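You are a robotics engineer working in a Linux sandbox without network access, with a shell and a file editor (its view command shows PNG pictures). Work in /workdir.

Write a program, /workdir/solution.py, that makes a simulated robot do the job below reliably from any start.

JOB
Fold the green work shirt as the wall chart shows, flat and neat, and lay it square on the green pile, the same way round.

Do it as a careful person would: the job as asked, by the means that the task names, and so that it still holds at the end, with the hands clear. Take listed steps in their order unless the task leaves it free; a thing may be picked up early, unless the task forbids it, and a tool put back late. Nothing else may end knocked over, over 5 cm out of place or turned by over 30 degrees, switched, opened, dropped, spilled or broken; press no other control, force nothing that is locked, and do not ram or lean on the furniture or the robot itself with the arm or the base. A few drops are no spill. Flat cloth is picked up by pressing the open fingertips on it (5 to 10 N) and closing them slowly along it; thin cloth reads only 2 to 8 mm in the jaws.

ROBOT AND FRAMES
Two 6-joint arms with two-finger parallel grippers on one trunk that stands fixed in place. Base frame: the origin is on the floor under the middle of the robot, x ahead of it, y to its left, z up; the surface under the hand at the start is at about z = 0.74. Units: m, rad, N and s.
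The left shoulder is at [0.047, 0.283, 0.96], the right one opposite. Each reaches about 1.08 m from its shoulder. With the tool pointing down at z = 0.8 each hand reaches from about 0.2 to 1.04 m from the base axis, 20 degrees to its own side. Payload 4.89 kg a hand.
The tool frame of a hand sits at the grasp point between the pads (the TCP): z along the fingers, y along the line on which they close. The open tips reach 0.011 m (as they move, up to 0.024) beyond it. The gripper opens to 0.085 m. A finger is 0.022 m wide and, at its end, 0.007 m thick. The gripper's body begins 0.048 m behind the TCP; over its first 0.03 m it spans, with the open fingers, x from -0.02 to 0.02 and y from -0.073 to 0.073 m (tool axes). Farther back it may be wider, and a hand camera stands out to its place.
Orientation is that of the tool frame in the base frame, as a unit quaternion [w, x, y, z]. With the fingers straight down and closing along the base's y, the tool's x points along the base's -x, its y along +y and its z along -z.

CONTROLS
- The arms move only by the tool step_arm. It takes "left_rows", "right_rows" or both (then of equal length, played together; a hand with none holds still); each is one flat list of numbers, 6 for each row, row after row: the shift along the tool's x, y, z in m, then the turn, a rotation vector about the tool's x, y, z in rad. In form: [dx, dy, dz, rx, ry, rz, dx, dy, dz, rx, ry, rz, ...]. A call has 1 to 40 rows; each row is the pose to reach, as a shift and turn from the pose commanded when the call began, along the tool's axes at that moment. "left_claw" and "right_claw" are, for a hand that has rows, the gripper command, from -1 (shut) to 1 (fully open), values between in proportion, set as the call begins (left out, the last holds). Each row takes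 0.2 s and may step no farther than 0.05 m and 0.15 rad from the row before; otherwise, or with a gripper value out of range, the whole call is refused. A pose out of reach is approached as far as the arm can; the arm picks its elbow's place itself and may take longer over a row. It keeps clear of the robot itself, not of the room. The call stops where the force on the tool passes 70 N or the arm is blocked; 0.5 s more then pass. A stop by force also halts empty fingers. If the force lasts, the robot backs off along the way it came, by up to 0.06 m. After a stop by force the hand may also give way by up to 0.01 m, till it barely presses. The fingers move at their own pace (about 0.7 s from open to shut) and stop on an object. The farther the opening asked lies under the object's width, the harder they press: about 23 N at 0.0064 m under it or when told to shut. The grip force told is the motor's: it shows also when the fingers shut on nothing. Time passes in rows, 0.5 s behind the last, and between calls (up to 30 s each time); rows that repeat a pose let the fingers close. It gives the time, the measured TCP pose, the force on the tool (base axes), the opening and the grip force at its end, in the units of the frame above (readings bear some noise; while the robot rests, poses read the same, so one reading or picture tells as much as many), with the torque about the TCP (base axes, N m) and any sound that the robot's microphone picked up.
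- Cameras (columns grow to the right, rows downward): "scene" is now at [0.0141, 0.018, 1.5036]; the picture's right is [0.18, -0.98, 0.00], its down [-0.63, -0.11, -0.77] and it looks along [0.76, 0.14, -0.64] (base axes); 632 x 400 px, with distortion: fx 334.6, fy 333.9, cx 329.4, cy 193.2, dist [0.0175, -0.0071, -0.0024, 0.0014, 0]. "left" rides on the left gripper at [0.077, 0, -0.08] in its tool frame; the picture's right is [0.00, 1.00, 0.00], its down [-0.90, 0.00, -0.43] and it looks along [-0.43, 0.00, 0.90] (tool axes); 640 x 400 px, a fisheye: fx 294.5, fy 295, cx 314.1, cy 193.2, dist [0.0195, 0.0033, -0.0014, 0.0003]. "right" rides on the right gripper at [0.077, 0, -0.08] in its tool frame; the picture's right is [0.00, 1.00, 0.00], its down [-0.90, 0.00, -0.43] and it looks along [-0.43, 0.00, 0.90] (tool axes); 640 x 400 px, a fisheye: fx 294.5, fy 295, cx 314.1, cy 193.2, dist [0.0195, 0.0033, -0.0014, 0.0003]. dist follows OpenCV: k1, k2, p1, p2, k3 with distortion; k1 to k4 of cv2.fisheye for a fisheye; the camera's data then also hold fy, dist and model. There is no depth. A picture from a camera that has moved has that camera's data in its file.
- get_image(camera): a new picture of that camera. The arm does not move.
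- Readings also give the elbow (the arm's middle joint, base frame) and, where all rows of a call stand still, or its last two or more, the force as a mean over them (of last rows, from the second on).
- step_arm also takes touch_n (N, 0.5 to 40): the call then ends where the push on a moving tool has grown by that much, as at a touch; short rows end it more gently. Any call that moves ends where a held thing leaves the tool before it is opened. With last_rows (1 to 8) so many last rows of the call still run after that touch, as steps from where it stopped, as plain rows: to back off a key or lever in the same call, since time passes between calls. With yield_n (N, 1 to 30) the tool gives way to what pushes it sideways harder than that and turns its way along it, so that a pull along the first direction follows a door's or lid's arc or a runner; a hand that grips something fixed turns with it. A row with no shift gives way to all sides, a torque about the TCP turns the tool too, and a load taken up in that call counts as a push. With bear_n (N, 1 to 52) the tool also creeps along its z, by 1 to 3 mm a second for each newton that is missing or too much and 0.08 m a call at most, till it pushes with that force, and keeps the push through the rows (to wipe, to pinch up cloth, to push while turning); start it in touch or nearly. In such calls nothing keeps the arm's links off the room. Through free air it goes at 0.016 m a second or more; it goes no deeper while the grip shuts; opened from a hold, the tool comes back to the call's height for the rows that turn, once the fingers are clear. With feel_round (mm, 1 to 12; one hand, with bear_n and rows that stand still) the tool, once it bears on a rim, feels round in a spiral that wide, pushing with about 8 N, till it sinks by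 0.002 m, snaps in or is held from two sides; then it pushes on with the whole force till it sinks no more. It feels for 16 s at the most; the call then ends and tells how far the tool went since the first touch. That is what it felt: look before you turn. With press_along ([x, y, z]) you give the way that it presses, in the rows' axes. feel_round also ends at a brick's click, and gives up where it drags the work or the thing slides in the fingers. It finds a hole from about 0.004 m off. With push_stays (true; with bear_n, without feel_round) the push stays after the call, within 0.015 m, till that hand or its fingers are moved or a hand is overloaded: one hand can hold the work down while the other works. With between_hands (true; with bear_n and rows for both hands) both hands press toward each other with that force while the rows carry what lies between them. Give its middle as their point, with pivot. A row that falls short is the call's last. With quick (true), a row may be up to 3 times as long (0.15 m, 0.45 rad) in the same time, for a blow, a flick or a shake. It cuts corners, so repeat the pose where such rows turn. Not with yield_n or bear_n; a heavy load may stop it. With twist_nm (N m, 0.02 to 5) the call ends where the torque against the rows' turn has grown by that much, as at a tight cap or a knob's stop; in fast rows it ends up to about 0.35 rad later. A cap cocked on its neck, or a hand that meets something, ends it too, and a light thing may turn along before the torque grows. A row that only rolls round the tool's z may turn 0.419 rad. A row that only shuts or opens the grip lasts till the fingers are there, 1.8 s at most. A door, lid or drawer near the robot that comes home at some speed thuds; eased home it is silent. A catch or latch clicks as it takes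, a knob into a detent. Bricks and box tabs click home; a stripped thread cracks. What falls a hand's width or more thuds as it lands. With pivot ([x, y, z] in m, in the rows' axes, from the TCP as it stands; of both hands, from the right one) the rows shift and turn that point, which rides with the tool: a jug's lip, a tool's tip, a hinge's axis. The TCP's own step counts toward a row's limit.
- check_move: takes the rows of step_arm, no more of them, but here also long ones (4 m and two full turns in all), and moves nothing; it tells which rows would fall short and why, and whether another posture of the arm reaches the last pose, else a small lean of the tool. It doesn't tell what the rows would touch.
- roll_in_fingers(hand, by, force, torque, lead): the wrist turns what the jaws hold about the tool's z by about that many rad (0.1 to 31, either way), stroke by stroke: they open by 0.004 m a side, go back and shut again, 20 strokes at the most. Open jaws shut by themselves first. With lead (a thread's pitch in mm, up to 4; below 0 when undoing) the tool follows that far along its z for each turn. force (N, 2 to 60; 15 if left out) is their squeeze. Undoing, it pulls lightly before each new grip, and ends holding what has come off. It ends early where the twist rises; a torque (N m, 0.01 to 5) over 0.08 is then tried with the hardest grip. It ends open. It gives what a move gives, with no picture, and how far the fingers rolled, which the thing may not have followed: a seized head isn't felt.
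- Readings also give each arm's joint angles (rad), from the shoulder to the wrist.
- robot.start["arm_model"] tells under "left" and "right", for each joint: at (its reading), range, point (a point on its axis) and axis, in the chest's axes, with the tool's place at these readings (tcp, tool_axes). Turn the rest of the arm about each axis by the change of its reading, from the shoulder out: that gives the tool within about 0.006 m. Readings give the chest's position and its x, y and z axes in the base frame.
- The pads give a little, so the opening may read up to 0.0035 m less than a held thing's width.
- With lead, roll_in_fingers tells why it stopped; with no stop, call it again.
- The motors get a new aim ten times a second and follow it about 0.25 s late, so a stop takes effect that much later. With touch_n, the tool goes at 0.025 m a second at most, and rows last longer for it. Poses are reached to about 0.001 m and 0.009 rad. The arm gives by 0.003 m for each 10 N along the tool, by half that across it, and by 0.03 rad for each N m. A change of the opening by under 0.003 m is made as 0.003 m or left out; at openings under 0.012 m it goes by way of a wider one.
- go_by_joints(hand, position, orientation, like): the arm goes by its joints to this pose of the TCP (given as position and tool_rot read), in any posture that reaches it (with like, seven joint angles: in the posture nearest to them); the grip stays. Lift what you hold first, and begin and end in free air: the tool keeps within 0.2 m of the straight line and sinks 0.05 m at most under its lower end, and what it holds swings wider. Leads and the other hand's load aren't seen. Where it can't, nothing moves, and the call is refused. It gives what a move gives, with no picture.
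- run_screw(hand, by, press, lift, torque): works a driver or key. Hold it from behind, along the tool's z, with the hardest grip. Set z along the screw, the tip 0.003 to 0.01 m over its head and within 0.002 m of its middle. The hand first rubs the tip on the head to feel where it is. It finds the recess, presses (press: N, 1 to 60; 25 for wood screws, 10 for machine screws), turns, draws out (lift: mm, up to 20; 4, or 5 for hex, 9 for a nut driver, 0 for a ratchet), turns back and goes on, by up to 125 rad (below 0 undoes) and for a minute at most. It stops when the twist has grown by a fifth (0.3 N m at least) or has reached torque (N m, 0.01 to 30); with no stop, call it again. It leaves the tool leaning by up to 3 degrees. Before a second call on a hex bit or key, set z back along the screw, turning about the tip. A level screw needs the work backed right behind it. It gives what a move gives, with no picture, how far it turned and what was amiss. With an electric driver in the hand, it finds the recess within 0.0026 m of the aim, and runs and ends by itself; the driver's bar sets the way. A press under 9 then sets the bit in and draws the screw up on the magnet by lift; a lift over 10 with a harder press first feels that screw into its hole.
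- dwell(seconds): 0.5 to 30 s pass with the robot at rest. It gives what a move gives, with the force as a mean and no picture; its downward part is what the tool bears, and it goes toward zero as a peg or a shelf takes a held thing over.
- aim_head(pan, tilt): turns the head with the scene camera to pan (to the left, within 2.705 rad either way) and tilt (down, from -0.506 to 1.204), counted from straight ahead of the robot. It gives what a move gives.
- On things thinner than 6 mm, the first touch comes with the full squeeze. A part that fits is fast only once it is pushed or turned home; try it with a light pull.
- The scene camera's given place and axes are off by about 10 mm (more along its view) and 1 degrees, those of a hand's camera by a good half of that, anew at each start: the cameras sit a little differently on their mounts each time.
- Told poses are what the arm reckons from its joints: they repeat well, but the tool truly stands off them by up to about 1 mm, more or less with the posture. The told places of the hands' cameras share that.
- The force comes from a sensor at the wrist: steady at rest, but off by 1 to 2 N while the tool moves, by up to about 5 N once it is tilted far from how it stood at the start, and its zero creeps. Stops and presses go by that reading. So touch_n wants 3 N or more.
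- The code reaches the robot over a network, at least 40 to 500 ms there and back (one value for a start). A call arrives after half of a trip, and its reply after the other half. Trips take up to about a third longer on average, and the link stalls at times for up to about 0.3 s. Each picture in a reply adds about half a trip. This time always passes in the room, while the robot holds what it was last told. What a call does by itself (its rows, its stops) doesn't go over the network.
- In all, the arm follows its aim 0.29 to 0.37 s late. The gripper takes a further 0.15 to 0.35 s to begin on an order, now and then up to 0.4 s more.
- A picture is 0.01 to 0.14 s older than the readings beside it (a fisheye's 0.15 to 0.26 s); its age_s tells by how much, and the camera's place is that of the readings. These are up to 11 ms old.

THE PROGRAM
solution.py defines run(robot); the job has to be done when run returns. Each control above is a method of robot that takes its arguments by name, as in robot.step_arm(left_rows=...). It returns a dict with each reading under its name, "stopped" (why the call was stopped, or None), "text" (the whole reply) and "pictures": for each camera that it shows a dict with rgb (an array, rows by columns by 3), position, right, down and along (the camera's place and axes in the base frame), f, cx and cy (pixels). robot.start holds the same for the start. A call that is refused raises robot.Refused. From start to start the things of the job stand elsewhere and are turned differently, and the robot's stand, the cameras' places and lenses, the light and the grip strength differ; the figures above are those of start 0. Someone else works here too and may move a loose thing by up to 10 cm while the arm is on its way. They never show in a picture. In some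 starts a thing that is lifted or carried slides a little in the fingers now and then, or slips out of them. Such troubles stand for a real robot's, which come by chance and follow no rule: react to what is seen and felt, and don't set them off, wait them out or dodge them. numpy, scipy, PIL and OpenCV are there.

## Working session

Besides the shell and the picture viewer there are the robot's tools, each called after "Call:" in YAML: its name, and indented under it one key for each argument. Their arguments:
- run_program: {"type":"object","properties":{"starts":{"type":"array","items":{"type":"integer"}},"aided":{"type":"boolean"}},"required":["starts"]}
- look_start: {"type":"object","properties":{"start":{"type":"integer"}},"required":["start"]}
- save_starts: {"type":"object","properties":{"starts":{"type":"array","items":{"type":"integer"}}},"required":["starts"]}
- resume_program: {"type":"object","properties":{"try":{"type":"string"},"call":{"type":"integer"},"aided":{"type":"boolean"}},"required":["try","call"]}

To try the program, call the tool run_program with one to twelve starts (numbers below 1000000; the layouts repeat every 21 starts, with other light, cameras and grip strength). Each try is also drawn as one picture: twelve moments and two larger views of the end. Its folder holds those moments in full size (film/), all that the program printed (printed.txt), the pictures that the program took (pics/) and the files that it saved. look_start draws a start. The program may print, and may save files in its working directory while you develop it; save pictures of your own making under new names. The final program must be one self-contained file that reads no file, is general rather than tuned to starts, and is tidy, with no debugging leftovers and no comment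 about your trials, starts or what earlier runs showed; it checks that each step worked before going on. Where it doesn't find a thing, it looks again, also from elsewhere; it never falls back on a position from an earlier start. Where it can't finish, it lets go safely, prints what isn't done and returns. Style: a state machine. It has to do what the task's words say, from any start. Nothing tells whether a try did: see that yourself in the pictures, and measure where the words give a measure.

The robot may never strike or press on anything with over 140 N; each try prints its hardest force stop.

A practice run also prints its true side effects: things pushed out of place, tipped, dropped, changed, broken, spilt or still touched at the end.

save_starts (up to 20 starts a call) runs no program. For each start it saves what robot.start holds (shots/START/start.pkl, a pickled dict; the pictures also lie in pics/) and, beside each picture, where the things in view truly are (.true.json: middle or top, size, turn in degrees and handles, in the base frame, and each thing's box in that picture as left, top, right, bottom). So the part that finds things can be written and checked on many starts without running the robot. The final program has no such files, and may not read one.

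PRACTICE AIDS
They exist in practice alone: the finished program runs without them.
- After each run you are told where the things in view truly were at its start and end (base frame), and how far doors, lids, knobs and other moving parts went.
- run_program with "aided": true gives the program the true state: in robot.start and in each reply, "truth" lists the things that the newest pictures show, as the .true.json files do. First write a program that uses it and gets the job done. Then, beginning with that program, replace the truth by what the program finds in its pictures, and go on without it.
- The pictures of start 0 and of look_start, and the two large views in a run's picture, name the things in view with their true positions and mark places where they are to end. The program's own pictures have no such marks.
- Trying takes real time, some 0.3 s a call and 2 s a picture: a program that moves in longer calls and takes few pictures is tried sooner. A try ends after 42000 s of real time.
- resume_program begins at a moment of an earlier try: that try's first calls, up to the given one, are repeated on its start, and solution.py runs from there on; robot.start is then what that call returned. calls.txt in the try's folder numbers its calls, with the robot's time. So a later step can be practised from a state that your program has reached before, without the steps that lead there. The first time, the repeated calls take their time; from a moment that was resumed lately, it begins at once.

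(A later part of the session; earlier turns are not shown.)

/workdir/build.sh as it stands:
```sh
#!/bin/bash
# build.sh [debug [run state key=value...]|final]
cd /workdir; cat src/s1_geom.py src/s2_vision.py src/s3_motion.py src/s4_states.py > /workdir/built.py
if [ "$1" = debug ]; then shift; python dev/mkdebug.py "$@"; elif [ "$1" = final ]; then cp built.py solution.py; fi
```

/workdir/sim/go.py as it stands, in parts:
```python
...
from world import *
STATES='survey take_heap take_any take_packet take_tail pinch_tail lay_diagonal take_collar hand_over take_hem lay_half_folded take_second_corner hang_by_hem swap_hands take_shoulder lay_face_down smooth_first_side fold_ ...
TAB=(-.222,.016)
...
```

```bash
cd /workdir/sim; sed -i 's/turn_over smooth_chest check return_pile/turn_over draw_collar smooth_chest look_over check return_pile/' go.py; (timeout 550 python go.py 9 debug=True film=0 > /tmp/o1 2>&1 & timeout 550 python go.py 7 film=0 > /tmp/o2 2>&1; wait); cut -c1-220 /tmp/o1 | tail -40; cut -c1-220 /tmp/o2 | tail -30
```

```text
   0.0 survey 
   8.2 take_heap 
take_heap: the cloth is out of reach
  11.3 take_heap 
take_heap: the cloth is out of reach
  13.8 take_heap 
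take_heap: the cloth is out of reach
  16.3 take_any 
stopped before take_any
Not done: folding the shirt onto the pile.
room [-0.    -0.01   0.02   0.002  0.177] pile [-0.001  0.001] -0.003
9 take_any BAD up=0 size 187x341 fill 0.74 edges(n,f,r,l) [-107.   52. -500.  457.] yaw 75.2 collar 585 bump 75 t=17 rub 0.0 home [0. 0.] wall 2 []
       stretch 0.457 {'left': array([-0.238,  0.   ]), 'right': array([0.238, 0.   ])}
  56.6 take_shoulder 
  68.3 lay_face_down 
       stretch 0.600 {'left': array([-0.238,  0.   ]), 'right': array([-0.146,  0.61 ])}
  83.8 smooth_first_side -166..238(402) -142..238(377) -142..238(369) -142..342(423) -142..238(307) len 611 top 93
  97.7 fold_second_side -166..238(395) -142..238(380) -142..238(379) -142..342(440) -142..238(334) len 606 top 89
 114.2 fold_hem_up -166..95(243) -142..119(238) -142..119(258) -142..119(244) -142..119(228) len 610 top 69
 129.4 measure_packet 
       UNLIKE the shoulders do not lie flat
 135.8 turn_over -166..119(232) -166..119(270) -142..119(257) -142..119(255) -142..166(238) len 286 top 74
 156.9 draw_collar 
 171.1 check BAD up=1 size 212x292 fill 0.85 edges(n,f,r,l) [ -29. -119.  -11.   18.] yaw 13.6 collar 18 bump 52 t=171 rub 0.0 home [0. 0.]
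       UNLIKE the shirt does not lie square on the pile
check: the shirt does not lie square on the pile
 174.2 check BAD up=1 size 212x292 fill 0.85 edges(n,f,r,l) [ -29. -119.  -11.   18.] yaw 13.6 collar 18 bump 52 t=174 rub 0.0 home [0. 0.]
       UNLIKE the shirt does not lie square on the pile
check: the shirt does not lie square on the pile
 176.7 check BAD up=1 size 212x292 fill 0.85 edges(n,f,r,l) [ -29. -119.  -11.   18.] yaw 13.6 collar 18 bump 52 t=177 rub 0.0 home [0. 0.]
 179.4 return_pile 
 179.4 smooth_chest 
 223.7 look_over 
       UNLIKE the shirt does not lie square on the pile
look_over: the shirt does not lie square on the pile
 227.2 look_over 
       UNLIKE the shirt does not lie square on the pile
look_over: the shirt does not lie square on the pile
 229.7 look_over 
Done: the shirt lies folded on the pile.
room [-0.    -0.01   0.02   0.003  0.173] pile [-0. -0.] 0.004
7 look_over BAD up=1 size 212x292 fill 0.85 edges(n,f,r,l) [ -29. -119.  -11.   18.] yaw 13.6 collar 18 bump 52 t=233 rub 0.0 home [0. 0.] wall 17 ['overstretch 2 @127.1', 'left presses hard @137.8']
```

```bash
cd /workdir/sim; (timeout 550 python go.py 1 debug=True film=0 > /tmp/o1 2>&1 & timeout 550 python go.py 11 film=0 > /tmp/o2 2>&1; wait); cut -c1-200 /tmp/o1 | tail -32; cut -c1-200 /tmp/o2 | tail -30; tail -5 /tmp/log.txt
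```

```text
   0.0 survey 
   8.2 take_heap 
  24.0 lay_half_folded 
       stretch 0.517 {'left': array([-0.226,  0.024]), 'right': array([0.   , 0.499])}
  35.6 take_second_corner 
  47.3 hang_by_hem 
       stretch 0.457 {'left': array([-0.238,  0.   ]), 'right': array([0.238, 0.   ])}
  62.3 take_shoulder 
  74.0 lay_face_down 
       stretch 0.602 {'left': array([-0.238,  0.   ]), 'right': array([-0.15 ,  0.625])}
  89.7 smooth_first_side -190..238(387) -190..238(411) -142..238(377) -142..360(463) -142..190(313) len 631 top 46
 103.5 fold_second_side -190..238(411) -190..238(405) -142..238(374) -142..360(472) -142..216(334) len 620 top 50
 120.6 fold_hem_up -190..71(241) -190..95(244) -142..119(242) -142..143(273) -142..166(292) len 624 top 63
 136.7 measure_packet 
 143.6 fetch_pile 
 157.0 measure_packet 
 163.1 fetch_pile 
 173.8 measure_packet 
 177.8 turn_over -190..71(222) -190..95(247) -142..143(257) -142..143(285) -166..166(295) len 352 top 72
 196.2 draw_collar 
 202.8 check BAD up=1 size 269x298 fill 0.91 edges(n,f,r,l) [-36. -49.   7.   8.] yaw 16.5 collar 35 bump 19 t=203 rub 0.0 home [-0.227  0.274]
 205.8 return_pile 
 221.2 return_pile 
 236.6 return_pile 
 236.6 smooth_chest 
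 275.4 look_over 
Done: the shirt lies folded on the pile.
room [-0.    -0.01   0.02   0.004  0.179] pile [ 0.002 -0.   ] 0.023
1 look_over BAD up=1 size 282x294 fill 0.91 edges(n,f,r,l) [-37. -39.   7.   8.] yaw 16.4 collar 33 bump 19 t=315 rub 0.0 home [0.002 0.004] wall 23 []
   0.0 survey 
   8.2 take_heap 
  16.7 lay_half_folded 
       stretch 0.517 {'left': array([-0.226,  0.024]), 'right': array([0.   , 0.499])}
  28.3 take_second_corner 
  40.0 hang_by_hem 
       stretch 0.459 {'left': array([-0.238,  0.   ]), 'right': array([0.238, 0.   ])}
  55.1 take_shoulder 
  66.8 lay_face_down 
       stretch 0.603 {'left': array([-0.238,  0.   ]), 'right': array([-0.15 ,  0.625])}
  82.5 smooth_first_side -190..238(405) -166..238(403) -142..238(379) -142..333(473) -142..238(376) len 655 top 45
  96.4 fold_second_side -190..238(393) -166..238(402) -166..238(400) -142..333(472) -142..238(379) len 662 top 58
 114.0 fold_hem_up -166..95(260) -166..95(261) -166..95(261) -166..95(259) -166..95(246) len 665 top 46
 129.6 measure_packet 
 136.0 fetch_pile 
 148.2 measure_packet 
 152.3 fetch_pile 
 160.9 measure_packet 
       UNLIKE the shoulders do not lie flat
 164.0 turn_over -166..166(238) -166..95(254) -166..95(256) -166..95(261) -166..119(263) len 331 top 57
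 182.6 draw_collar 
 196.9 check BAD up=1 size 289x349 fill 0.89 edges(n,f,r,l) [-30.  17.   6.  -1.] yaw 0.7 collar -44 bump 47 t=197 rub 0.001 home [-0.161  0.145]
 200.0 return_pile 
 213.3 return_pile 
 226.6 return_pile 
 226.6 smooth_chest 
 267.8 look_over 
Done: the shirt lies folded on the pile.
room [-0.    -0.01   0.02   0.002  0.172] pile [-0.001 -0.001] -0.003
11 look_over BAD up=1 size 286x352 fill 0.90 edges(n,f,r,l) [-28.  18.   4.  -1.] yaw 1.2 collar -43 bump 47 t=272 rub 0.001 home [0.003 0.003] wall 23 []
#171 x_last get_image rows=0 {'camera': 'right'} t=311.5400000000066 wall=24 stopped=None
#172 x_last step_arm rows=3 {'quick': True, 'right_claw': 1.0} t=313.04000000000525 wall=24 stopped=None
     right [0.8045, -0.7297, 1.0928] F [0.0, 0.0, 0.0] w 0.085
     scan
#173 x_last get_image rows=0 {'camera': 'right'} t=313.5400000000048 wall=24 stopped=None
```

```bash
cd /workdir; ./build.sh debug; cp -r src dev/src_022
```

```text
starts []
```

Call:
run_program:
  starts: [114,135,106,116,107,118,105,111,117,112,121,110]
  aided: true

```text
start 114: the program ran to its end; ended at 294 s after 177 calls; force stops 0; side effects: none; picture: runs/022_start114/film.png
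truly, at the start (base frame, m): green work shirt middle [0.812, -0.308, 0.781], its own corners (two of the hem, then the upper outer ends) [[0.67, -0.324, 0.742], [0.805, -0.291, 0.741], [0.765, -0.414, 0.743], [0.717, -0.265, 0.741]], the middle of its top edge [0.944, -0.259, 0.749], 13% lying open; brass bushing middle [0.58, 0.055, 0.75], turned -90.0 degrees; red clamp middle [0.7, 0.055, 0.749], turned -90.0 degrees; bracket middle [0.52, 0.125, 0.749], turned -90.0 degrees; black pulley middle [0.635, 0.125, 0.749], turned -90.0 degrees; nylon wheel middle [0.76, 0.125, 0.75], turned -90.0 degrees; blue box inner wall middle [0.645, 0.202, 0.741], turned to -0.0 degrees (shut 90.0, open 0.0); folded green shirt middle [0.771, -0.797, 0.769], turned -87.0 degrees; folded green shirt middle [0.787, -0.79, 0.749], turned -90.0 degrees; blue box wall top middle [0.645, 0.229, 0.741], turned to -0.0 degrees (shut 90.0, open 0.0); blue box left front ear middle [0.529, 0.256, 0.741], turned to -0.0 degrees (shut 90.0, open 0.0); blue box front wall middle [0.645, 0.257, 0.741], turned to -0.0 degrees (shut 90.0, open 0.0)
truly, at the end (base frame, m): green work shirt middle [0.744, -0.789, 0.791], its own corners (two of the hem, then the upper outer ends) [[0.898, -0.743, 0.786], [0.887, -0.852, 0.789], [0.751, -0.775, 0.784], [0.776, -0.832, 0.79]], the middle of its top edge [0.925, -0.774, 0.781], 29% lying open; folded green shirt middle [0.763, -0.784, 0.769], turned -85.0 degrees; folded green shirt middle [0.761, -0.783, 0.749], turned -88.0 degrees
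truly, parts that move: blue box inner wall turns from 90 (shut) to 0 (open) degrees: -0 at the start, -0 to -0 on the way, -0 at the end; blue box wall top turns from 90 (shut) to 0 (open) degrees: -0 at the start, -0 to -0 on the way, -0 at the end; blue box left front ear turns from 90 (shut) to 0 (open) degrees: -0 at the start, -0 to -0 on the way, -0 at the end; blue box front wall turns from 90 (shut) to 0 (open) degrees: -0 at the start, -0 to -0 on the way, -0 at the end; blue box right front ear turns from 90 (shut) to 0 (open) degrees: -0 at the start, -0 to -0 on the way, -0 at the end; blue box left side turns from 90 (shut) to 0 (open) degrees: 0 at the start, 0 to 0 on the way, 0 at the end; blue box right side turns from 90 (shut) to 0 (open) degrees: 0 at the start, 0 to 0 on the way, 0 at the end
Done: the shirt lies folded on the pile.

start 135: the program ran to its end; ended at 362 s after 179 calls; force stops 0; side effects: none; picture: runs/022_start135/film.png
truly, at the start (base frame, m): green work shirt middle [0.812, -0.308, 0.781], its own corners (two of the hem, then the upper outer ends) [[0.67, -0.324, 0.742], [0.805, -0.291, 0.741], [0.765, -0.414, 0.743], [0.717, -0.265, 0.741]], the middle of its top edge [0.944, -0.259, 0.749], 13% lying open; brass bushing middle [0.58, 0.055, 0.75], turned -90.0 degrees; red clamp middle [0.7, 0.055, 0.749], turned -90.0 degrees; bracket middle [0.52, 0.125, 0.749], turned -90.0 degrees; black pulley middle [0.635, 0.125, 0.749], turned -90.0 degrees; nylon wheel middle [0.76, 0.125, 0.75], turned -90.0 degrees; blue box inner wall middle [0.645, 0.202, 0.741], turned to -0.0 degrees (shut 90.0, open 0.0); blue box wall top middle [0.645, 0.229, 0.741], turned to -0.0 degrees (shut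 90.0, open 0.0); blue box left front ear middle [0.529, 0.256, 0.741], turned to -0.0 degrees (shut 90.0, open 0.0); blue box front wall middle [0.645, 0.257, 0.741], turned to -0.0 degrees (shut 90.0, open 0.0)
truly, at the end (base frame, m): green work shirt middle [0.747, -0.777, 0.79], its own corners (two of the hem, then the upper outer ends) [[0.898, -0.759, 0.781], [0.899, -0.877, 0.789], [0.768, -0.742, 0.788], [0.812, -0.83, 0.789]], the middle of its top edge [0.917, -0.765, 0.781], 28% lying open; folded green shirt middle [0.766, -0.795, 0.769], turned -87.0 degrees; folded green shirt middle [0.759, -0.796, 0.749], turned -89.0 degrees
truly, parts that move: blue box inner wall turns from 90 (shut) to 0 (open) degrees: -0 at the start, -0 to -0 on the way, -0 at the end; blue box wall top turns from 90 (shut) to 0 (open) degrees: -0 at the start, -0 to -0 on the way, -0 at the end; blue box left front ear turns from 90 (shut) to 0 (open) degrees: -0 at the start, -0 to -0 on the way, -0 at the end; blue box front wall turns from 90 (shut) to 0 (open) degrees: -0 at the start, -0 to -0 on the way, -0 at the end; blue box right front ear turns from 90 (shut) to 0 (open) degrees: -0 at the start, -0 to -0 on the way, -0 at the end; blue box left side turns from 90 (shut) to 0 (open) degrees: 0 at the start, 0 to 0 on the way, 0 at the end; blue box right side turns from 90 (shut) to 0 (open) degrees: 0 at the start, 0 to 0 on the way, 0 at the end
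Done: the shirt lies folded on the pile.

start 106: the program ran to its end; ended at 303 s after 181 calls; force stops 0; side effects: none; picture: runs/022_start106/film.png
truly, at the start (base frame, m): green work shirt middle [0.713, -0.326, 0.781], its own corners (two of the hem, then the upper outer ends) [[0.576, -0.284, 0.742], [0.713, -0.307, 0.741], [0.628, -0.404, 0.743], [0.642, -0.248, 0.741]], the middle of its top edge [0.853, -0.333, 0.749], 13% lying open; brass bushing middle [0.53, 0.105, 0.75], turned -90.0 degrees; red clamp middle [0.65, 0.105, 0.749], turned -90.0 degrees; black pulley middle [0.585, 0.175, 0.749], turned -90.0 degrees; bracket middle [0.47, 0.175, 0.749], turned -90.0 degrees; nylon wheel middle [0.71, 0.175, 0.75], turned -90.0 degrees; blue box inner wall middle [0.595, 0.252, 0.741], turned to -0.0 degrees (shut 90.0, open 0.0); blue box wall top middle [0.595, 0.279, 0.741], turned to -0.0 degrees (shut 90.0, open 0.0); blue box front wall middle [0.595, 0.307, 0.741], turned to -0.0 degrees (shut 90.0, open 0.0); blue box left front ear middle [0.479, 0.306, 0.741], turned to -0.0 degrees (shut 90.0, open 0.0)
truly, at the end (base frame, m): green work shirt middle [0.731, -0.763, 0.791], its own corners (two of the hem, then the upper outer ends) [[0.868, -0.729, 0.789], [0.873, -0.827, 0.788], [0.747, -0.747, 0.784], [0.745, -0.799, 0.789]], the middle of its top edge [0.905, -0.764, 0.781], 28% lying open; folded green shirt middle [0.748, -0.755, 0.769], turned -93.0 degrees; folded green shirt middle [0.745, -0.76, 0.749], turned -95.0 degrees
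truly, parts that move: blue box inner wall turns from 90 (shut) to 0 (open) degrees: -0 at the start, -0 to -0 on the way, -0 at the end; blue box wall top turns from 90 (shut) to 0 (open) degrees: -0 at the start, -0 to -0 on the way, -0 at the end; blue box front wall turns from 90 (shut) to 0 (open) degrees: -0 at the start, -0 to -0 on the way, -0 at the end; blue box left front ear turns from 90 (shut) to 0 (open) degrees: -0 at the start, -0 to -0 on the way, -0 at the end; blue box right front ear turns from 90 (shut) to 0 (open) degrees: -0 at the start, -0 to -0 on the way, -0 at the end; blue box left side turns from 90 (shut) to 0 (open) degrees: 0 at the start, 0 to 0 on the way, 0 at the end; blue box right side turns from 90 (shut) to 0 (open) degrees: 0 at the start, 0 to 0 on the way, 0 at the end
Done: the shirt lies folded on the pile.

start 116: the program ran to its end; ended at 274 s after 171 calls; force stops 0; side effects: none; picture: runs/022_start116/film.png
truly, at the start (base frame, m): green work shirt middle [0.762, -0.218, 0.781], its own corners (two of the hem, then the upper outer ends) [[0.623, -0.189, 0.742], [0.76, -0.2, 0.741], [0.684, -0.304, 0.743], [0.685, -0.147, 0.741]], the middle of its top edge [0.902, -0.213, 0.749], 13% lying open; brass bushing middle [0.53, 0.205, 0.75], turned -90.0 degrees; red clamp middle [0.65, 0.205, 0.749], turned -90.0 degrees; black pulley middle [0.585, 0.275, 0.749], turned -90.0 degrees; bracket middle [0.47, 0.275, 0.749], turned -90.0 degrees; nylon wheel middle [0.71, 0.275, 0.75], turned -90.0 degrees; blue box inner wall middle [0.595, 0.352, 0.741], turned to -0.0 degrees (shut 90.0, open 0.0); folded green shirt middle [0.731, -0.606, 0.769], turned -76.0 degrees
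truly, at the end (base frame, m): green work shirt middle [0.704, -0.597, 0.791], its own corners (two of the hem, then the upper outer ends) [[0.843, -0.53, 0.782], [0.875, -0.644, 0.783], [0.702, -0.563, 0.784], [0.726, -0.615, 0.789]], the middle of its top edge [0.876, -0.539, 0.781], 29% lying open; folded green shirt middle [0.728, -0.593, 0.769], turned -74.0 degrees; folded green shirt middle [0.732, -0.593, 0.749], turned -76.0 degrees
truly, parts that move: blue box inner wall turns from 90 (shut) to 0 (open) degrees: -0 at the start, -0 to -0 on the way, -0 at the end; blue box wall top turns from 90 (shut) to 0 (open) degrees: -0 at the start, -0 to -0 on the way, -0 at the end; blue box right front ear turns from 90 (shut) to 0 (open) degrees: -0 at the start, -0 to -0 on the way, -0 at the end; blue box left front ear turns from 90 (shut) to 0 (open) degrees: -0 at the start, -0 to -0 on the way, -0 at the end; blue box front wall turns from 90 (shut) to 0 (open) degrees: -0 at the start, -0 to -0 on the way, -0 at the end; blue box left side turns from 90 (shut) to 0 (open) degrees: 0 at the start, 0 to 0 on the way, 0 at the end; blue box right side turns from 90 (shut) to 0 (open) degrees: 0 at the start, 0 to 0 on the way, 0 at the end
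Done: the shirt lies folded on the pile.

start 107: the program ran to its end; ended at 168 s after 93 calls; force stops 0; side effects: tee pile was pushed out of place; picture: runs/022_start107/film.png
truly, at the start (base frame, m): green work shirt middle [0.659, -0.344, 0.781], its own corners (two of the hem, then the upper outer ends) [[0.534, -0.275, 0.742], [0.663, -0.326, 0.741], [0.56, -0.403, 0.743], [0.606, -0.254, 0.741]], the middle of its top edge [0.795, -0.38, 0.749], 13% lying open; red clamp middle [0.55, 0.105, 0.749], turned -90.0 degrees; nylon wheel middle [0.61, 0.175, 0.75], turned -90.0 degrees; brass bushing middle [0.43, 0.105, 0.75], turned -90.0 degrees; black pulley middle [0.485, 0.175, 0.749], turned -90.0 degrees; folded green shirt middle [0.565, -0.752, 0.769], turned -77.0 degrees; folded green shirt middle [0.577, -0.74, 0.749], turned -79.0 degrees; bracket middle [0.37, 0.175, 0.749], turned -90.0 degrees; blue box inner wall middle [0.495, 0.252, 0.741], turned to -0.0 degrees (shut 90.0, open 0.0); blue box wall top middle [0.495, 0.279, 0.741], turned to -0.0 degrees (shut 90.0, open 0.0); blue box right front ear middle [0.611, 0.306, 0.741], turned to -0.0 degrees (shut 90.0, open 0.0); blue box front wall middle [0.495, 0.307, 0.741], turned to -0.0 degrees (shut 90.0, open 0.0)
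truly, at the end (base frame, m): green work shirt middle [0.449, -0.504, 0.794], its own corners (two of the hem, then the upper outer ends) [[0.624, -0.433, 0.816], [0.571, -0.677, 0.772], [0.485, -0.464, 0.788], [0.45, -0.499, 0.813]], the middle of its top edge [0.549, -0.392, 0.813], 27% lying open; folded green shirt middle [0.508, -0.529, 0.769], turned -75.0 degrees; folded green shirt middle [0.521, -0.528, 0.749], turned -77.0 degrees
truly, parts that move: blue box inner wall turns from 90 (shut) to 0 (open) degrees: -0 at the start, -0 to -0 on the way, -0 at the end; blue box wall top turns from 90 (shut) to 0 (open) degrees: -0 at the start, -0 to -0 on the way, -0 at the end; blue box right front ear turns from 90 (shut) to 0 (open) degrees: -0 at the start, -0 to -0 on the way, -0 at the end; blue box front wall turns from 90 (shut) to 0 (open) degrees: -0 at the start, -0 to -0 on the way, -0 at the end; blue box left front ear turns from 90 (shut) to 0 (open) degrees: -0 at the start, -0 to -0 on the way, -0 at the end; blue box left side turns from 90 (shut) to 0 (open) degrees: 0 at the start, 0 to 0 on the way, 0 at the end; blue box right side turns from 90 (shut) to 0 (open) degrees: 0 at the start, 0 to 0 on the way, 0 at the end
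crash AttributeError("'NoneType' object has no attribute 'angle_near'")
Not done: folding the shirt onto the pile.
Not done: putting the pile back in its place.

start 118: the program ran to its end; ended at 225 s after 142 calls; force stops 0; side effects: none; picture: runs/022_start118/film.png
truly, at the start (base frame, m): green work shirt middle [0.682, 0.032, 0.781], its own corners (two of the hem, then the upper outer ends) [[0.54, 0.017, 0.742], [0.675, 0.049, 0.741], [0.635, -0.073, 0.743], [0.587, 0.077, 0.741]], the middle of its top edge [0.814, 0.081, 0.749], 13% lying open; red clamp middle [0.55, 0.405, 0.749], turned -90.0 degrees; brass bushing middle [0.43, 0.405, 0.75], turned -90.0 degrees; black pulley middle [0.485, 0.475, 0.749], turned -90.0 degrees; nylon wheel middle [0.61, 0.475, 0.75], turned -90.0 degrees; bracket middle [0.37, 0.475, 0.749], turned -90.0 degrees; blue box inner wall middle [0.495, 0.552, 0.741], turned to -0.0 degrees (shut 90.0, open 0.0); folded green shirt middle [0.559, -0.473, 0.769], turned -83.0 degrees; folded green shirt middle [0.573, -0.459, 0.749], turned -85.0 degrees; blue box wall top middle [0.495, 0.579, 0.741], turned to -0.0 degrees (shut 90.0, open 0.0); blue box front wall middle [0.495, 0.607, 0.741], turned to -0.0 degrees (shut 90.0, open 0.0)
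truly, at the end (base frame, m): green work shirt middle [0.535, -0.493, 0.79], its own corners (two of the hem, then the upper outer ends) [[0.692, -0.421, 0.781], [0.663, -0.583, 0.788], [0.538, -0.483, 0.784], [0.573, -0.532, 0.789]], the middle of its top edge [0.7, -0.494, 0.782], 28% lying open; folded green shirt middle [0.559, -0.473, 0.769], turned -83.0 degrees; folded green shirt middle [0.574, -0.459, 0.749], turned -85.0 degrees
truly, parts that move: blue box inner wall turns from 90 (shut) to 0 (open) degrees: -0 at the start, -0 to -0 on the way, -0 at the end; blue box wall top turns from 90 (shut) to 0 (open) degrees: -0 at the start, -0 to -0 on the way, -0 at the end; blue box front wall turns from 90 (shut) to 0 (open) degrees: -0 at the start, -0 to -0 on the way, -0 at the end; blue box right front ear turns from 90 (shut) to 0 (open) degrees: -0 at the start, -0 to -0 on the way, -0 at the end; blue box left front ear turns from 90 (shut) to 0 (open) degrees: -0 at the start, -0 to -0 on the way, -0 at the end; blue box left side turns from 90 (shut) to 0 (open) degrees: 0 at the start, 0 to 0 on the way, 0 at the end; blue box right side turns from 90 (shut) to 0 (open) degrees: 0 at the start, 0 to 0 on the way, 0 at the end
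Done: the shirt lies folded on the pile.

start 105: the program ran to its end; ended at 259 s after 164 calls; force stops 0; side effects: none; picture: runs/022_start105/film.png
truly, at the start (base frame, m): green work shirt middle [0.707, 0.034, 0.781], its own corners (two of the hem, then the upper outer ends) [[0.564, 0.043, 0.742], [0.702, 0.052, 0.741], [0.642, -0.062, 0.743], [0.62, 0.093, 0.741]], the middle of its top edge [0.844, 0.06, 0.749], 13% lying open; red clamp middle [0.6, 0.455, 0.749], turned -90.0 degrees; brass bushing middle [0.48, 0.455, 0.75], turned -90.0 degrees; black pulley middle [0.535, 0.525, 0.749], turned -90.0 degrees; nylon wheel middle [0.66, 0.525, 0.75], turned -90.0 degrees; bracket middle [0.42, 0.525, 0.749], turned -90.0 degrees
truly, at the end (base frame, m): green work shirt middle [0.655, -0.417, 0.79], its own corners (two of the hem, then the upper outer ends) [[0.824, -0.384, 0.786], [0.794, -0.485, 0.788], [0.696, -0.389, 0.785], [0.654, -0.428, 0.788]], the middle of its top edge [0.828, -0.409, 0.781], 29% lying open; folded green shirt middle [0.668, -0.419, 0.769], turned -93.0 degrees; folded green shirt middle [0.687, -0.427, 0.749], turned -95.0 degrees
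truly, parts that move: blue box inner wall turns from 90 (shut) to 0 (open) degrees: -0 at the start, -0 to -0 on the way, -0 at the end; blue box wall top turns from 90 (shut) to 0 (open) degrees: -0 at the start, -0 to -0 on the way, -0 at the end; blue box front wall turns from 90 (shut) to 0 (open) degrees: -0 at the start, -0 to -0 on the way, -0 at the end; blue box right front ear turns from 90 (shut) to 0 (open) degrees: -0 at the start, -0 to -0 on the way, -0 at the end; blue box left front ear turns from 90 (shut) to 0 (open) degrees: -0 at the start, -0 to -0 on the way, -0 at the end; blue box left side turns from 90 (shut) to 0 (open) degrees: 0 at the start, 0 to 0 on the way, 0 at the end; blue box right side turns from 90 (shut) to 0 (open) degrees: 0 at the start, 0 to 0 on the way, 0 at the end
Done: the shirt lies folded on the pile.

start 111: the program ran to its end; ended at 328 s after 163 calls; force stops 0; side effects: none; picture: runs/022_start111/film.png
truly, at the start (base frame, m): green work shirt middle [0.642, -0.005, 0.781], its own corners (two of the hem, then the upper outer ends) [[0.508, 0.044, 0.742], [0.643, 0.014, 0.741], [0.554, -0.079, 0.743], [0.576, 0.076, 0.741]], the middle of its top edge [0.782, -0.019, 0.749], 13% lying open; red clamp middle [0.6, 0.355, 0.749], turned -90.0 degrees; brass bushing middle [0.48, 0.355, 0.75], turned -90.0 degrees; black pulley middle [0.535, 0.425, 0.749], turned -90.0 degrees; nylon wheel middle [0.66, 0.425, 0.75], turned -90.0 degrees; bracket middle [0.42, 0.425, 0.749], turned -90.0 degrees; blue box inner wall middle [0.545, 0.502, 0.741], turned to -0.0 degrees (shut 90.0, open 0.0); folded green shirt middle [0.68, -0.496, 0.769], turned -98.0 degrees; blue box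 wall top middle [0.545, 0.529, 0.741], turned to -0.0 degrees (shut 90.0, open 0.0); folded green shirt middle [0.696, -0.497, 0.749], turned -101.0 degrees
truly, at the end (base frame, m): green work shirt middle [0.655, -0.488, 0.79], its own corners (two of the hem, then the upper outer ends) [[0.806, -0.453, 0.787], [0.776, -0.569, 0.79], [0.664, -0.471, 0.784], [0.687, -0.531, 0.789]], the middle of its top edge [0.833, -0.508, 0.781], 29% lying open; folded green shirt middle [0.674, -0.487, 0.769], turned -98.0 degrees; folded green shirt middle [0.689, -0.497, 0.749], turned -99.0 degrees
truly, parts that move: blue box inner wall turns from 90 (shut) to 0 (open) degrees: -0 at the start, -0 to -0 on the way, -0 at the end; blue box wall top turns from 90 (shut) to 0 (open) degrees: -0 at the start, -0 to -0 on the way, -0 at the end; blue box right front ear turns from 90 (shut) to 0 (open) degrees: -0 at the start, -0 to -0 on the way, -0 at the end; blue box left front ear turns from 90 (shut) to 0 (open) degrees: -0 at the start, -0 to -0 on the way, -0 at the end; blue box front wall turns from 90 (shut) to 0 (open) degrees: -0 at the start, -0 to -0 on the way, -0 at the end; blue box left side turns from 90 (shut) to 0 (open) degrees: 0 at the start, 0 to 0 on the way, 0 at the end; blue box right side turns from 90 (shut) to 0 (open) degrees: 0 at the start, 0 to 0 on the way, 0 at the end
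Done: the shirt lies folded on the pile.

start 117: the program ran to its end; ended at 271 s after 156 calls; force stops 0; side effects: none; picture: runs/022_start117/film.png
truly, at the start (base frame, m): green work shirt middle [0.631, -0.244, 0.781], its own corners (two of the hem, then the upper outer ends) [[0.502, -0.183, 0.742], [0.634, -0.226, 0.741], [0.536, -0.309, 0.743], [0.573, -0.157, 0.741]], the middle of its top edge [0.769, -0.272, 0.749], 13% lying open; folded green shirt middle [0.611, -0.627, 0.769], turned -92.0 degrees; folded green shirt middle [0.628, -0.626, 0.749], turned -95.0 degrees; red clamp middle [0.55, 0.205, 0.749], turned -90.0 degrees; nylon wheel middle [0.61, 0.275, 0.75], turned -90.0 degrees; brass bushing middle [0.43, 0.205, 0.75], turned -90.0 degrees; black pulley middle [0.485, 0.275, 0.749], turned -90.0 degrees; blue box inner wall middle [0.495, 0.352, 0.741], turned to -0.0 degrees (shut 90.0, open 0.0); bracket middle [0.37, 0.275, 0.749], turned -90.0 degrees
truly, at the end (base frame, m): green work shirt middle [0.588, -0.615, 0.792], its own corners (two of the hem, then the upper outer ends) [[0.731, -0.567, 0.793], [0.725, -0.692, 0.786], [0.623, -0.569, 0.79], [0.632, -0.668, 0.79]], the middle of its top edge [0.758, -0.609, 0.781], 27% lying open; folded green shirt middle [0.604, -0.619, 0.769], turned -91.0 degrees; folded green shirt middle [0.62, -0.624, 0.749], turned -93.0 degrees
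truly, parts that move: blue box inner wall turns from 90 (shut) to 0 (open) degrees: -0 at the start, -0 to -0 on the way, -0 at the end; blue box wall top turns from 90 (shut) to 0 (open) degrees: -0 at the start, -0 to -0 on the way, -0 at the end; blue box right front ear turns from 90 (shut) to 0 (open) degrees: -0 at the start, -0 to -0 on the way, -0 at the end; blue box left front ear turns from 90 (shut) to 0 (open) degrees: -0 at the start, -0 to -0 on the way, -0 at the end; blue box front wall turns from 90 (shut) to 0 (open) degrees: -0 at the start, -0 to -0 on the way, -0 at the end; blue box left side turns from 90 (shut) to 0 (open) degrees: 0 at the start, 0 to 0 on the way, 0 at the end; blue box right side turns from 90 (shut) to 0 (open) degrees: 0 at the start, 0 to 0 on the way, 0 at the end
Done: the shirt lies folded on the pile.

start 112: the program ran to its end; ended at 221 s after 141 calls; force stops 0; side effects: none; picture: runs/022_start112/film.png
truly, at the start (base frame, m): green work shirt middle [0.591, 0.063, 0.781], its own corners (two of the hem, then the upper outer ends) [[0.484, 0.157, 0.742], [0.599, 0.08, 0.741], [0.482, 0.026, 0.743], [0.559, 0.163, 0.741]], the middle of its top edge [0.716, -0.001, 0.749], 13% lying open; red clamp middle [0.5, 0.505, 0.749], turned -90.0 degrees; brass bushing middle [0.38, 0.505, 0.75], turned -90.0 degrees; folded green shirt middle [0.503, -0.384, 0.769], turned -91.0 degrees; nylon wheel middle [0.56, 0.575, 0.75], turned -90.0 degrees; folded green shirt middle [0.52, -0.382, 0.749], turned -94.0 degrees; black pulley middle [0.435, 0.575, 0.749], turned -90.0 degrees
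truly, at the end (base frame, m): green work shirt middle [0.486, -0.39, 0.791], its own corners (two of the hem, then the upper outer ends) [[0.654, -0.357, 0.781], [0.63, -0.457, 0.791], [0.462, -0.377, 0.784], [0.536, -0.439, 0.79]], the middle of its top edge [0.655, -0.393, 0.781], 28% lying open; folded green shirt middle [0.503, -0.383, 0.769], turned -91.0 degrees; folded green shirt middle [0.52, -0.382, 0.749], turned -94.0 degrees
truly, parts that move: blue box inner wall turns from 90 (shut) to 0 (open) degrees: -0 at the start, -0 to -0 on the way, -0 at the end; blue box wall top turns from 90 (shut) to 0 (open) degrees: -0 at the start, -0 to -0 on the way, -0 at the end; blue box front wall turns from 90 (shut) to 0 (open) degrees: -0 at the start, -0 to -0 on the way, -0 at the end; blue box right front ear turns from 90 (shut) to 0 (open) degrees: -0 at the start, -0 to -0 on the way, -0 at the end; blue box left front ear turns from 90 (shut) to 0 (open) degrees: -0 at the start, -0 to -0 on the way, -0 at the end
Done: the shirt lies folded on the pile.

start 121: the program ran to its end; ended at 257 s after 160 calls; force stops 0; side effects: none; picture: runs/022_start121/film.png
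truly, at the start (base frame, m): green work shirt middle [0.71, -0.102, 0.781], its own corners (two of the hem, then the upper outer ends) [[0.57, -0.077, 0.742], [0.708, -0.083, 0.741], [0.635, -0.189, 0.743], [0.631, -0.033, 0.741]], the middle of its top edge [0.85, -0.092, 0.749], 13% lying open; red clamp middle [0.6, 0.355, 0.749], turned -90.0 degrees; nylon wheel middle [0.66, 0.425, 0.75], turned -90.0 degrees; brass bushing middle [0.48, 0.355, 0.75], turned -90.0 degrees; black pulley middle [0.535, 0.425, 0.749], turned -90.0 degrees; folded green shirt middle [0.627, -0.529, 0.769], turned -79.0 degrees; folded green shirt middle [0.64, -0.515, 0.749], turned -82.0 degrees; blue box inner wall middle [0.545, 0.502, 0.741], turned to -0.0 degrees (shut 90.0, open 0.0); bracket middle [0.42, 0.425, 0.749], turned -90.0 degrees; blue box wall top middle [0.545, 0.529, 0.741], turned to -0.0 degrees (shut 90.0, open 0.0); blue box right front ear middle [0.661, 0.556, 0.741], turned to -0.0 degrees (shut 90.0, open 0.0); blue box front wall middle [0.545, 0.557, 0.741], turned to -0.0 degrees (shut 90.0, open 0.0)
truly, at the end (base frame, m): green work shirt middle [0.589, -0.543, 0.792], its own corners (two of the hem, then the upper outer ends) [[0.707, -0.472, 0.782], [0.727, -0.606, 0.788], [0.615, -0.493, 0.784], [0.613, -0.551, 0.789]], the middle of its top edge [0.766, -0.514, 0.781], 29% lying open; folded green shirt middle [0.612, -0.526, 0.769], turned -78.0 degrees; folded green shirt middle [0.629, -0.52, 0.749], turned -80.0 degrees
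truly, parts that move: blue box inner wall turns from 90 (shut) to 0 (open) degrees: -0 at the start, -0 to -0 on the way, -0 at the end; blue box wall top turns from 90 (shut) to 0 (open) degrees: -0 at the start, -0 to -0 on the way, -0 at the end; blue box right front ear turns from 90 (shut) to 0 (open) degrees: -0 at the start, -0 to -0 on the way, -0 at the end; blue box front wall turns from 90 (shut) to 0 (open) degrees: -0 at the start, -0 to -0 on the way, -0 at the end; blue box left front ear turns from 90 (shut) to 0 (open) degrees: -0 at the start, -0 to -0 on the way, -0 at the end; blue box left side turns from 90 (shut) to 0 (open) degrees: 0 at the start, 0 to 0 on the way, 0 at the end; blue box right side turns from 90 (shut) to 0 (open) degrees: 0 at the start, 0 to 0 on the way, 0 at the end
Done: the shirt lies folded on the pile.

start 110: the program ran to its end; ended at 267 s after 149 calls; force stops 0; side effects: none; picture: runs/022_start110/film.png
truly, at the start (base frame, m): green work shirt middle [0.572, 0.045, 0.781], its own corners (two of the hem, then the upper outer ends) [[0.432, 0.071, 0.742], [0.57, 0.063, 0.741], [0.496, -0.042, 0.743], [0.493, 0.115, 0.741]], the middle of its top edge [0.712, 0.054, 0.749], 13% lying open; red clamp middle [0.45, 0.405, 0.749], turned -90.0 degrees; nylon wheel middle [0.51, 0.475, 0.75], turned -90.0 degrees; folded green shirt middle [0.464, -0.38, 0.769], turned -90.0 degrees; folded green shirt middle [0.481, -0.376, 0.749], turned -92.0 degrees; black pulley middle [0.385, 0.475, 0.749], turned -90.0 degrees; brass bushing middle [0.33, 0.405, 0.75], turned -90.0 degrees
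truly, at the end (base frame, m): green work shirt middle [0.44, -0.378, 0.79], its own corners (two of the hem, then the upper outer ends) [[0.589, -0.334, 0.789], [0.55, -0.497, 0.791], [0.454, -0.323, 0.788], [0.487, -0.408, 0.79]], the middle of its top edge [0.622, -0.378, 0.781], 30% lying open; folded green shirt middle [0.464, -0.38, 0.769], turned -90.0 degrees; folded green shirt middle [0.481, -0.376, 0.749], turned -92.0 degrees
truly, parts that move: blue box inner wall turns from 90 (shut) to 0 (open) degrees: -0 at the start, -0 to -0 on the way, -0 at the end; blue box right front ear turns from 90 (shut) to 0 (open) degrees: -0 at the start, -0 to -0 on the way, -0 at the end; blue box wall top turns from 90 (shut) to 0 (open) degrees: -0 at the start, -0 to -0 on the way, -0 at the end; blue box front wall turns from 90 (shut) to 0 (open) degrees: -0 at the start, -0 to -0 on the way, -0 at the end; blue box left front ear turns from 90 (shut) to 0 (open) degrees: -0 at the start, -0 to -0 on the way, -0 at the end; blue box right side turns from 90 (shut) to 0 (open) degrees: 0 at the start, 0 to 0 on the way, 0 at the end; blue box left side turns from 90 (shut) to 0 (open) degrees: 0 at the start, 0 to 0 on the way, 0 at the end
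Done: the shirt lies folded on the pile.
```

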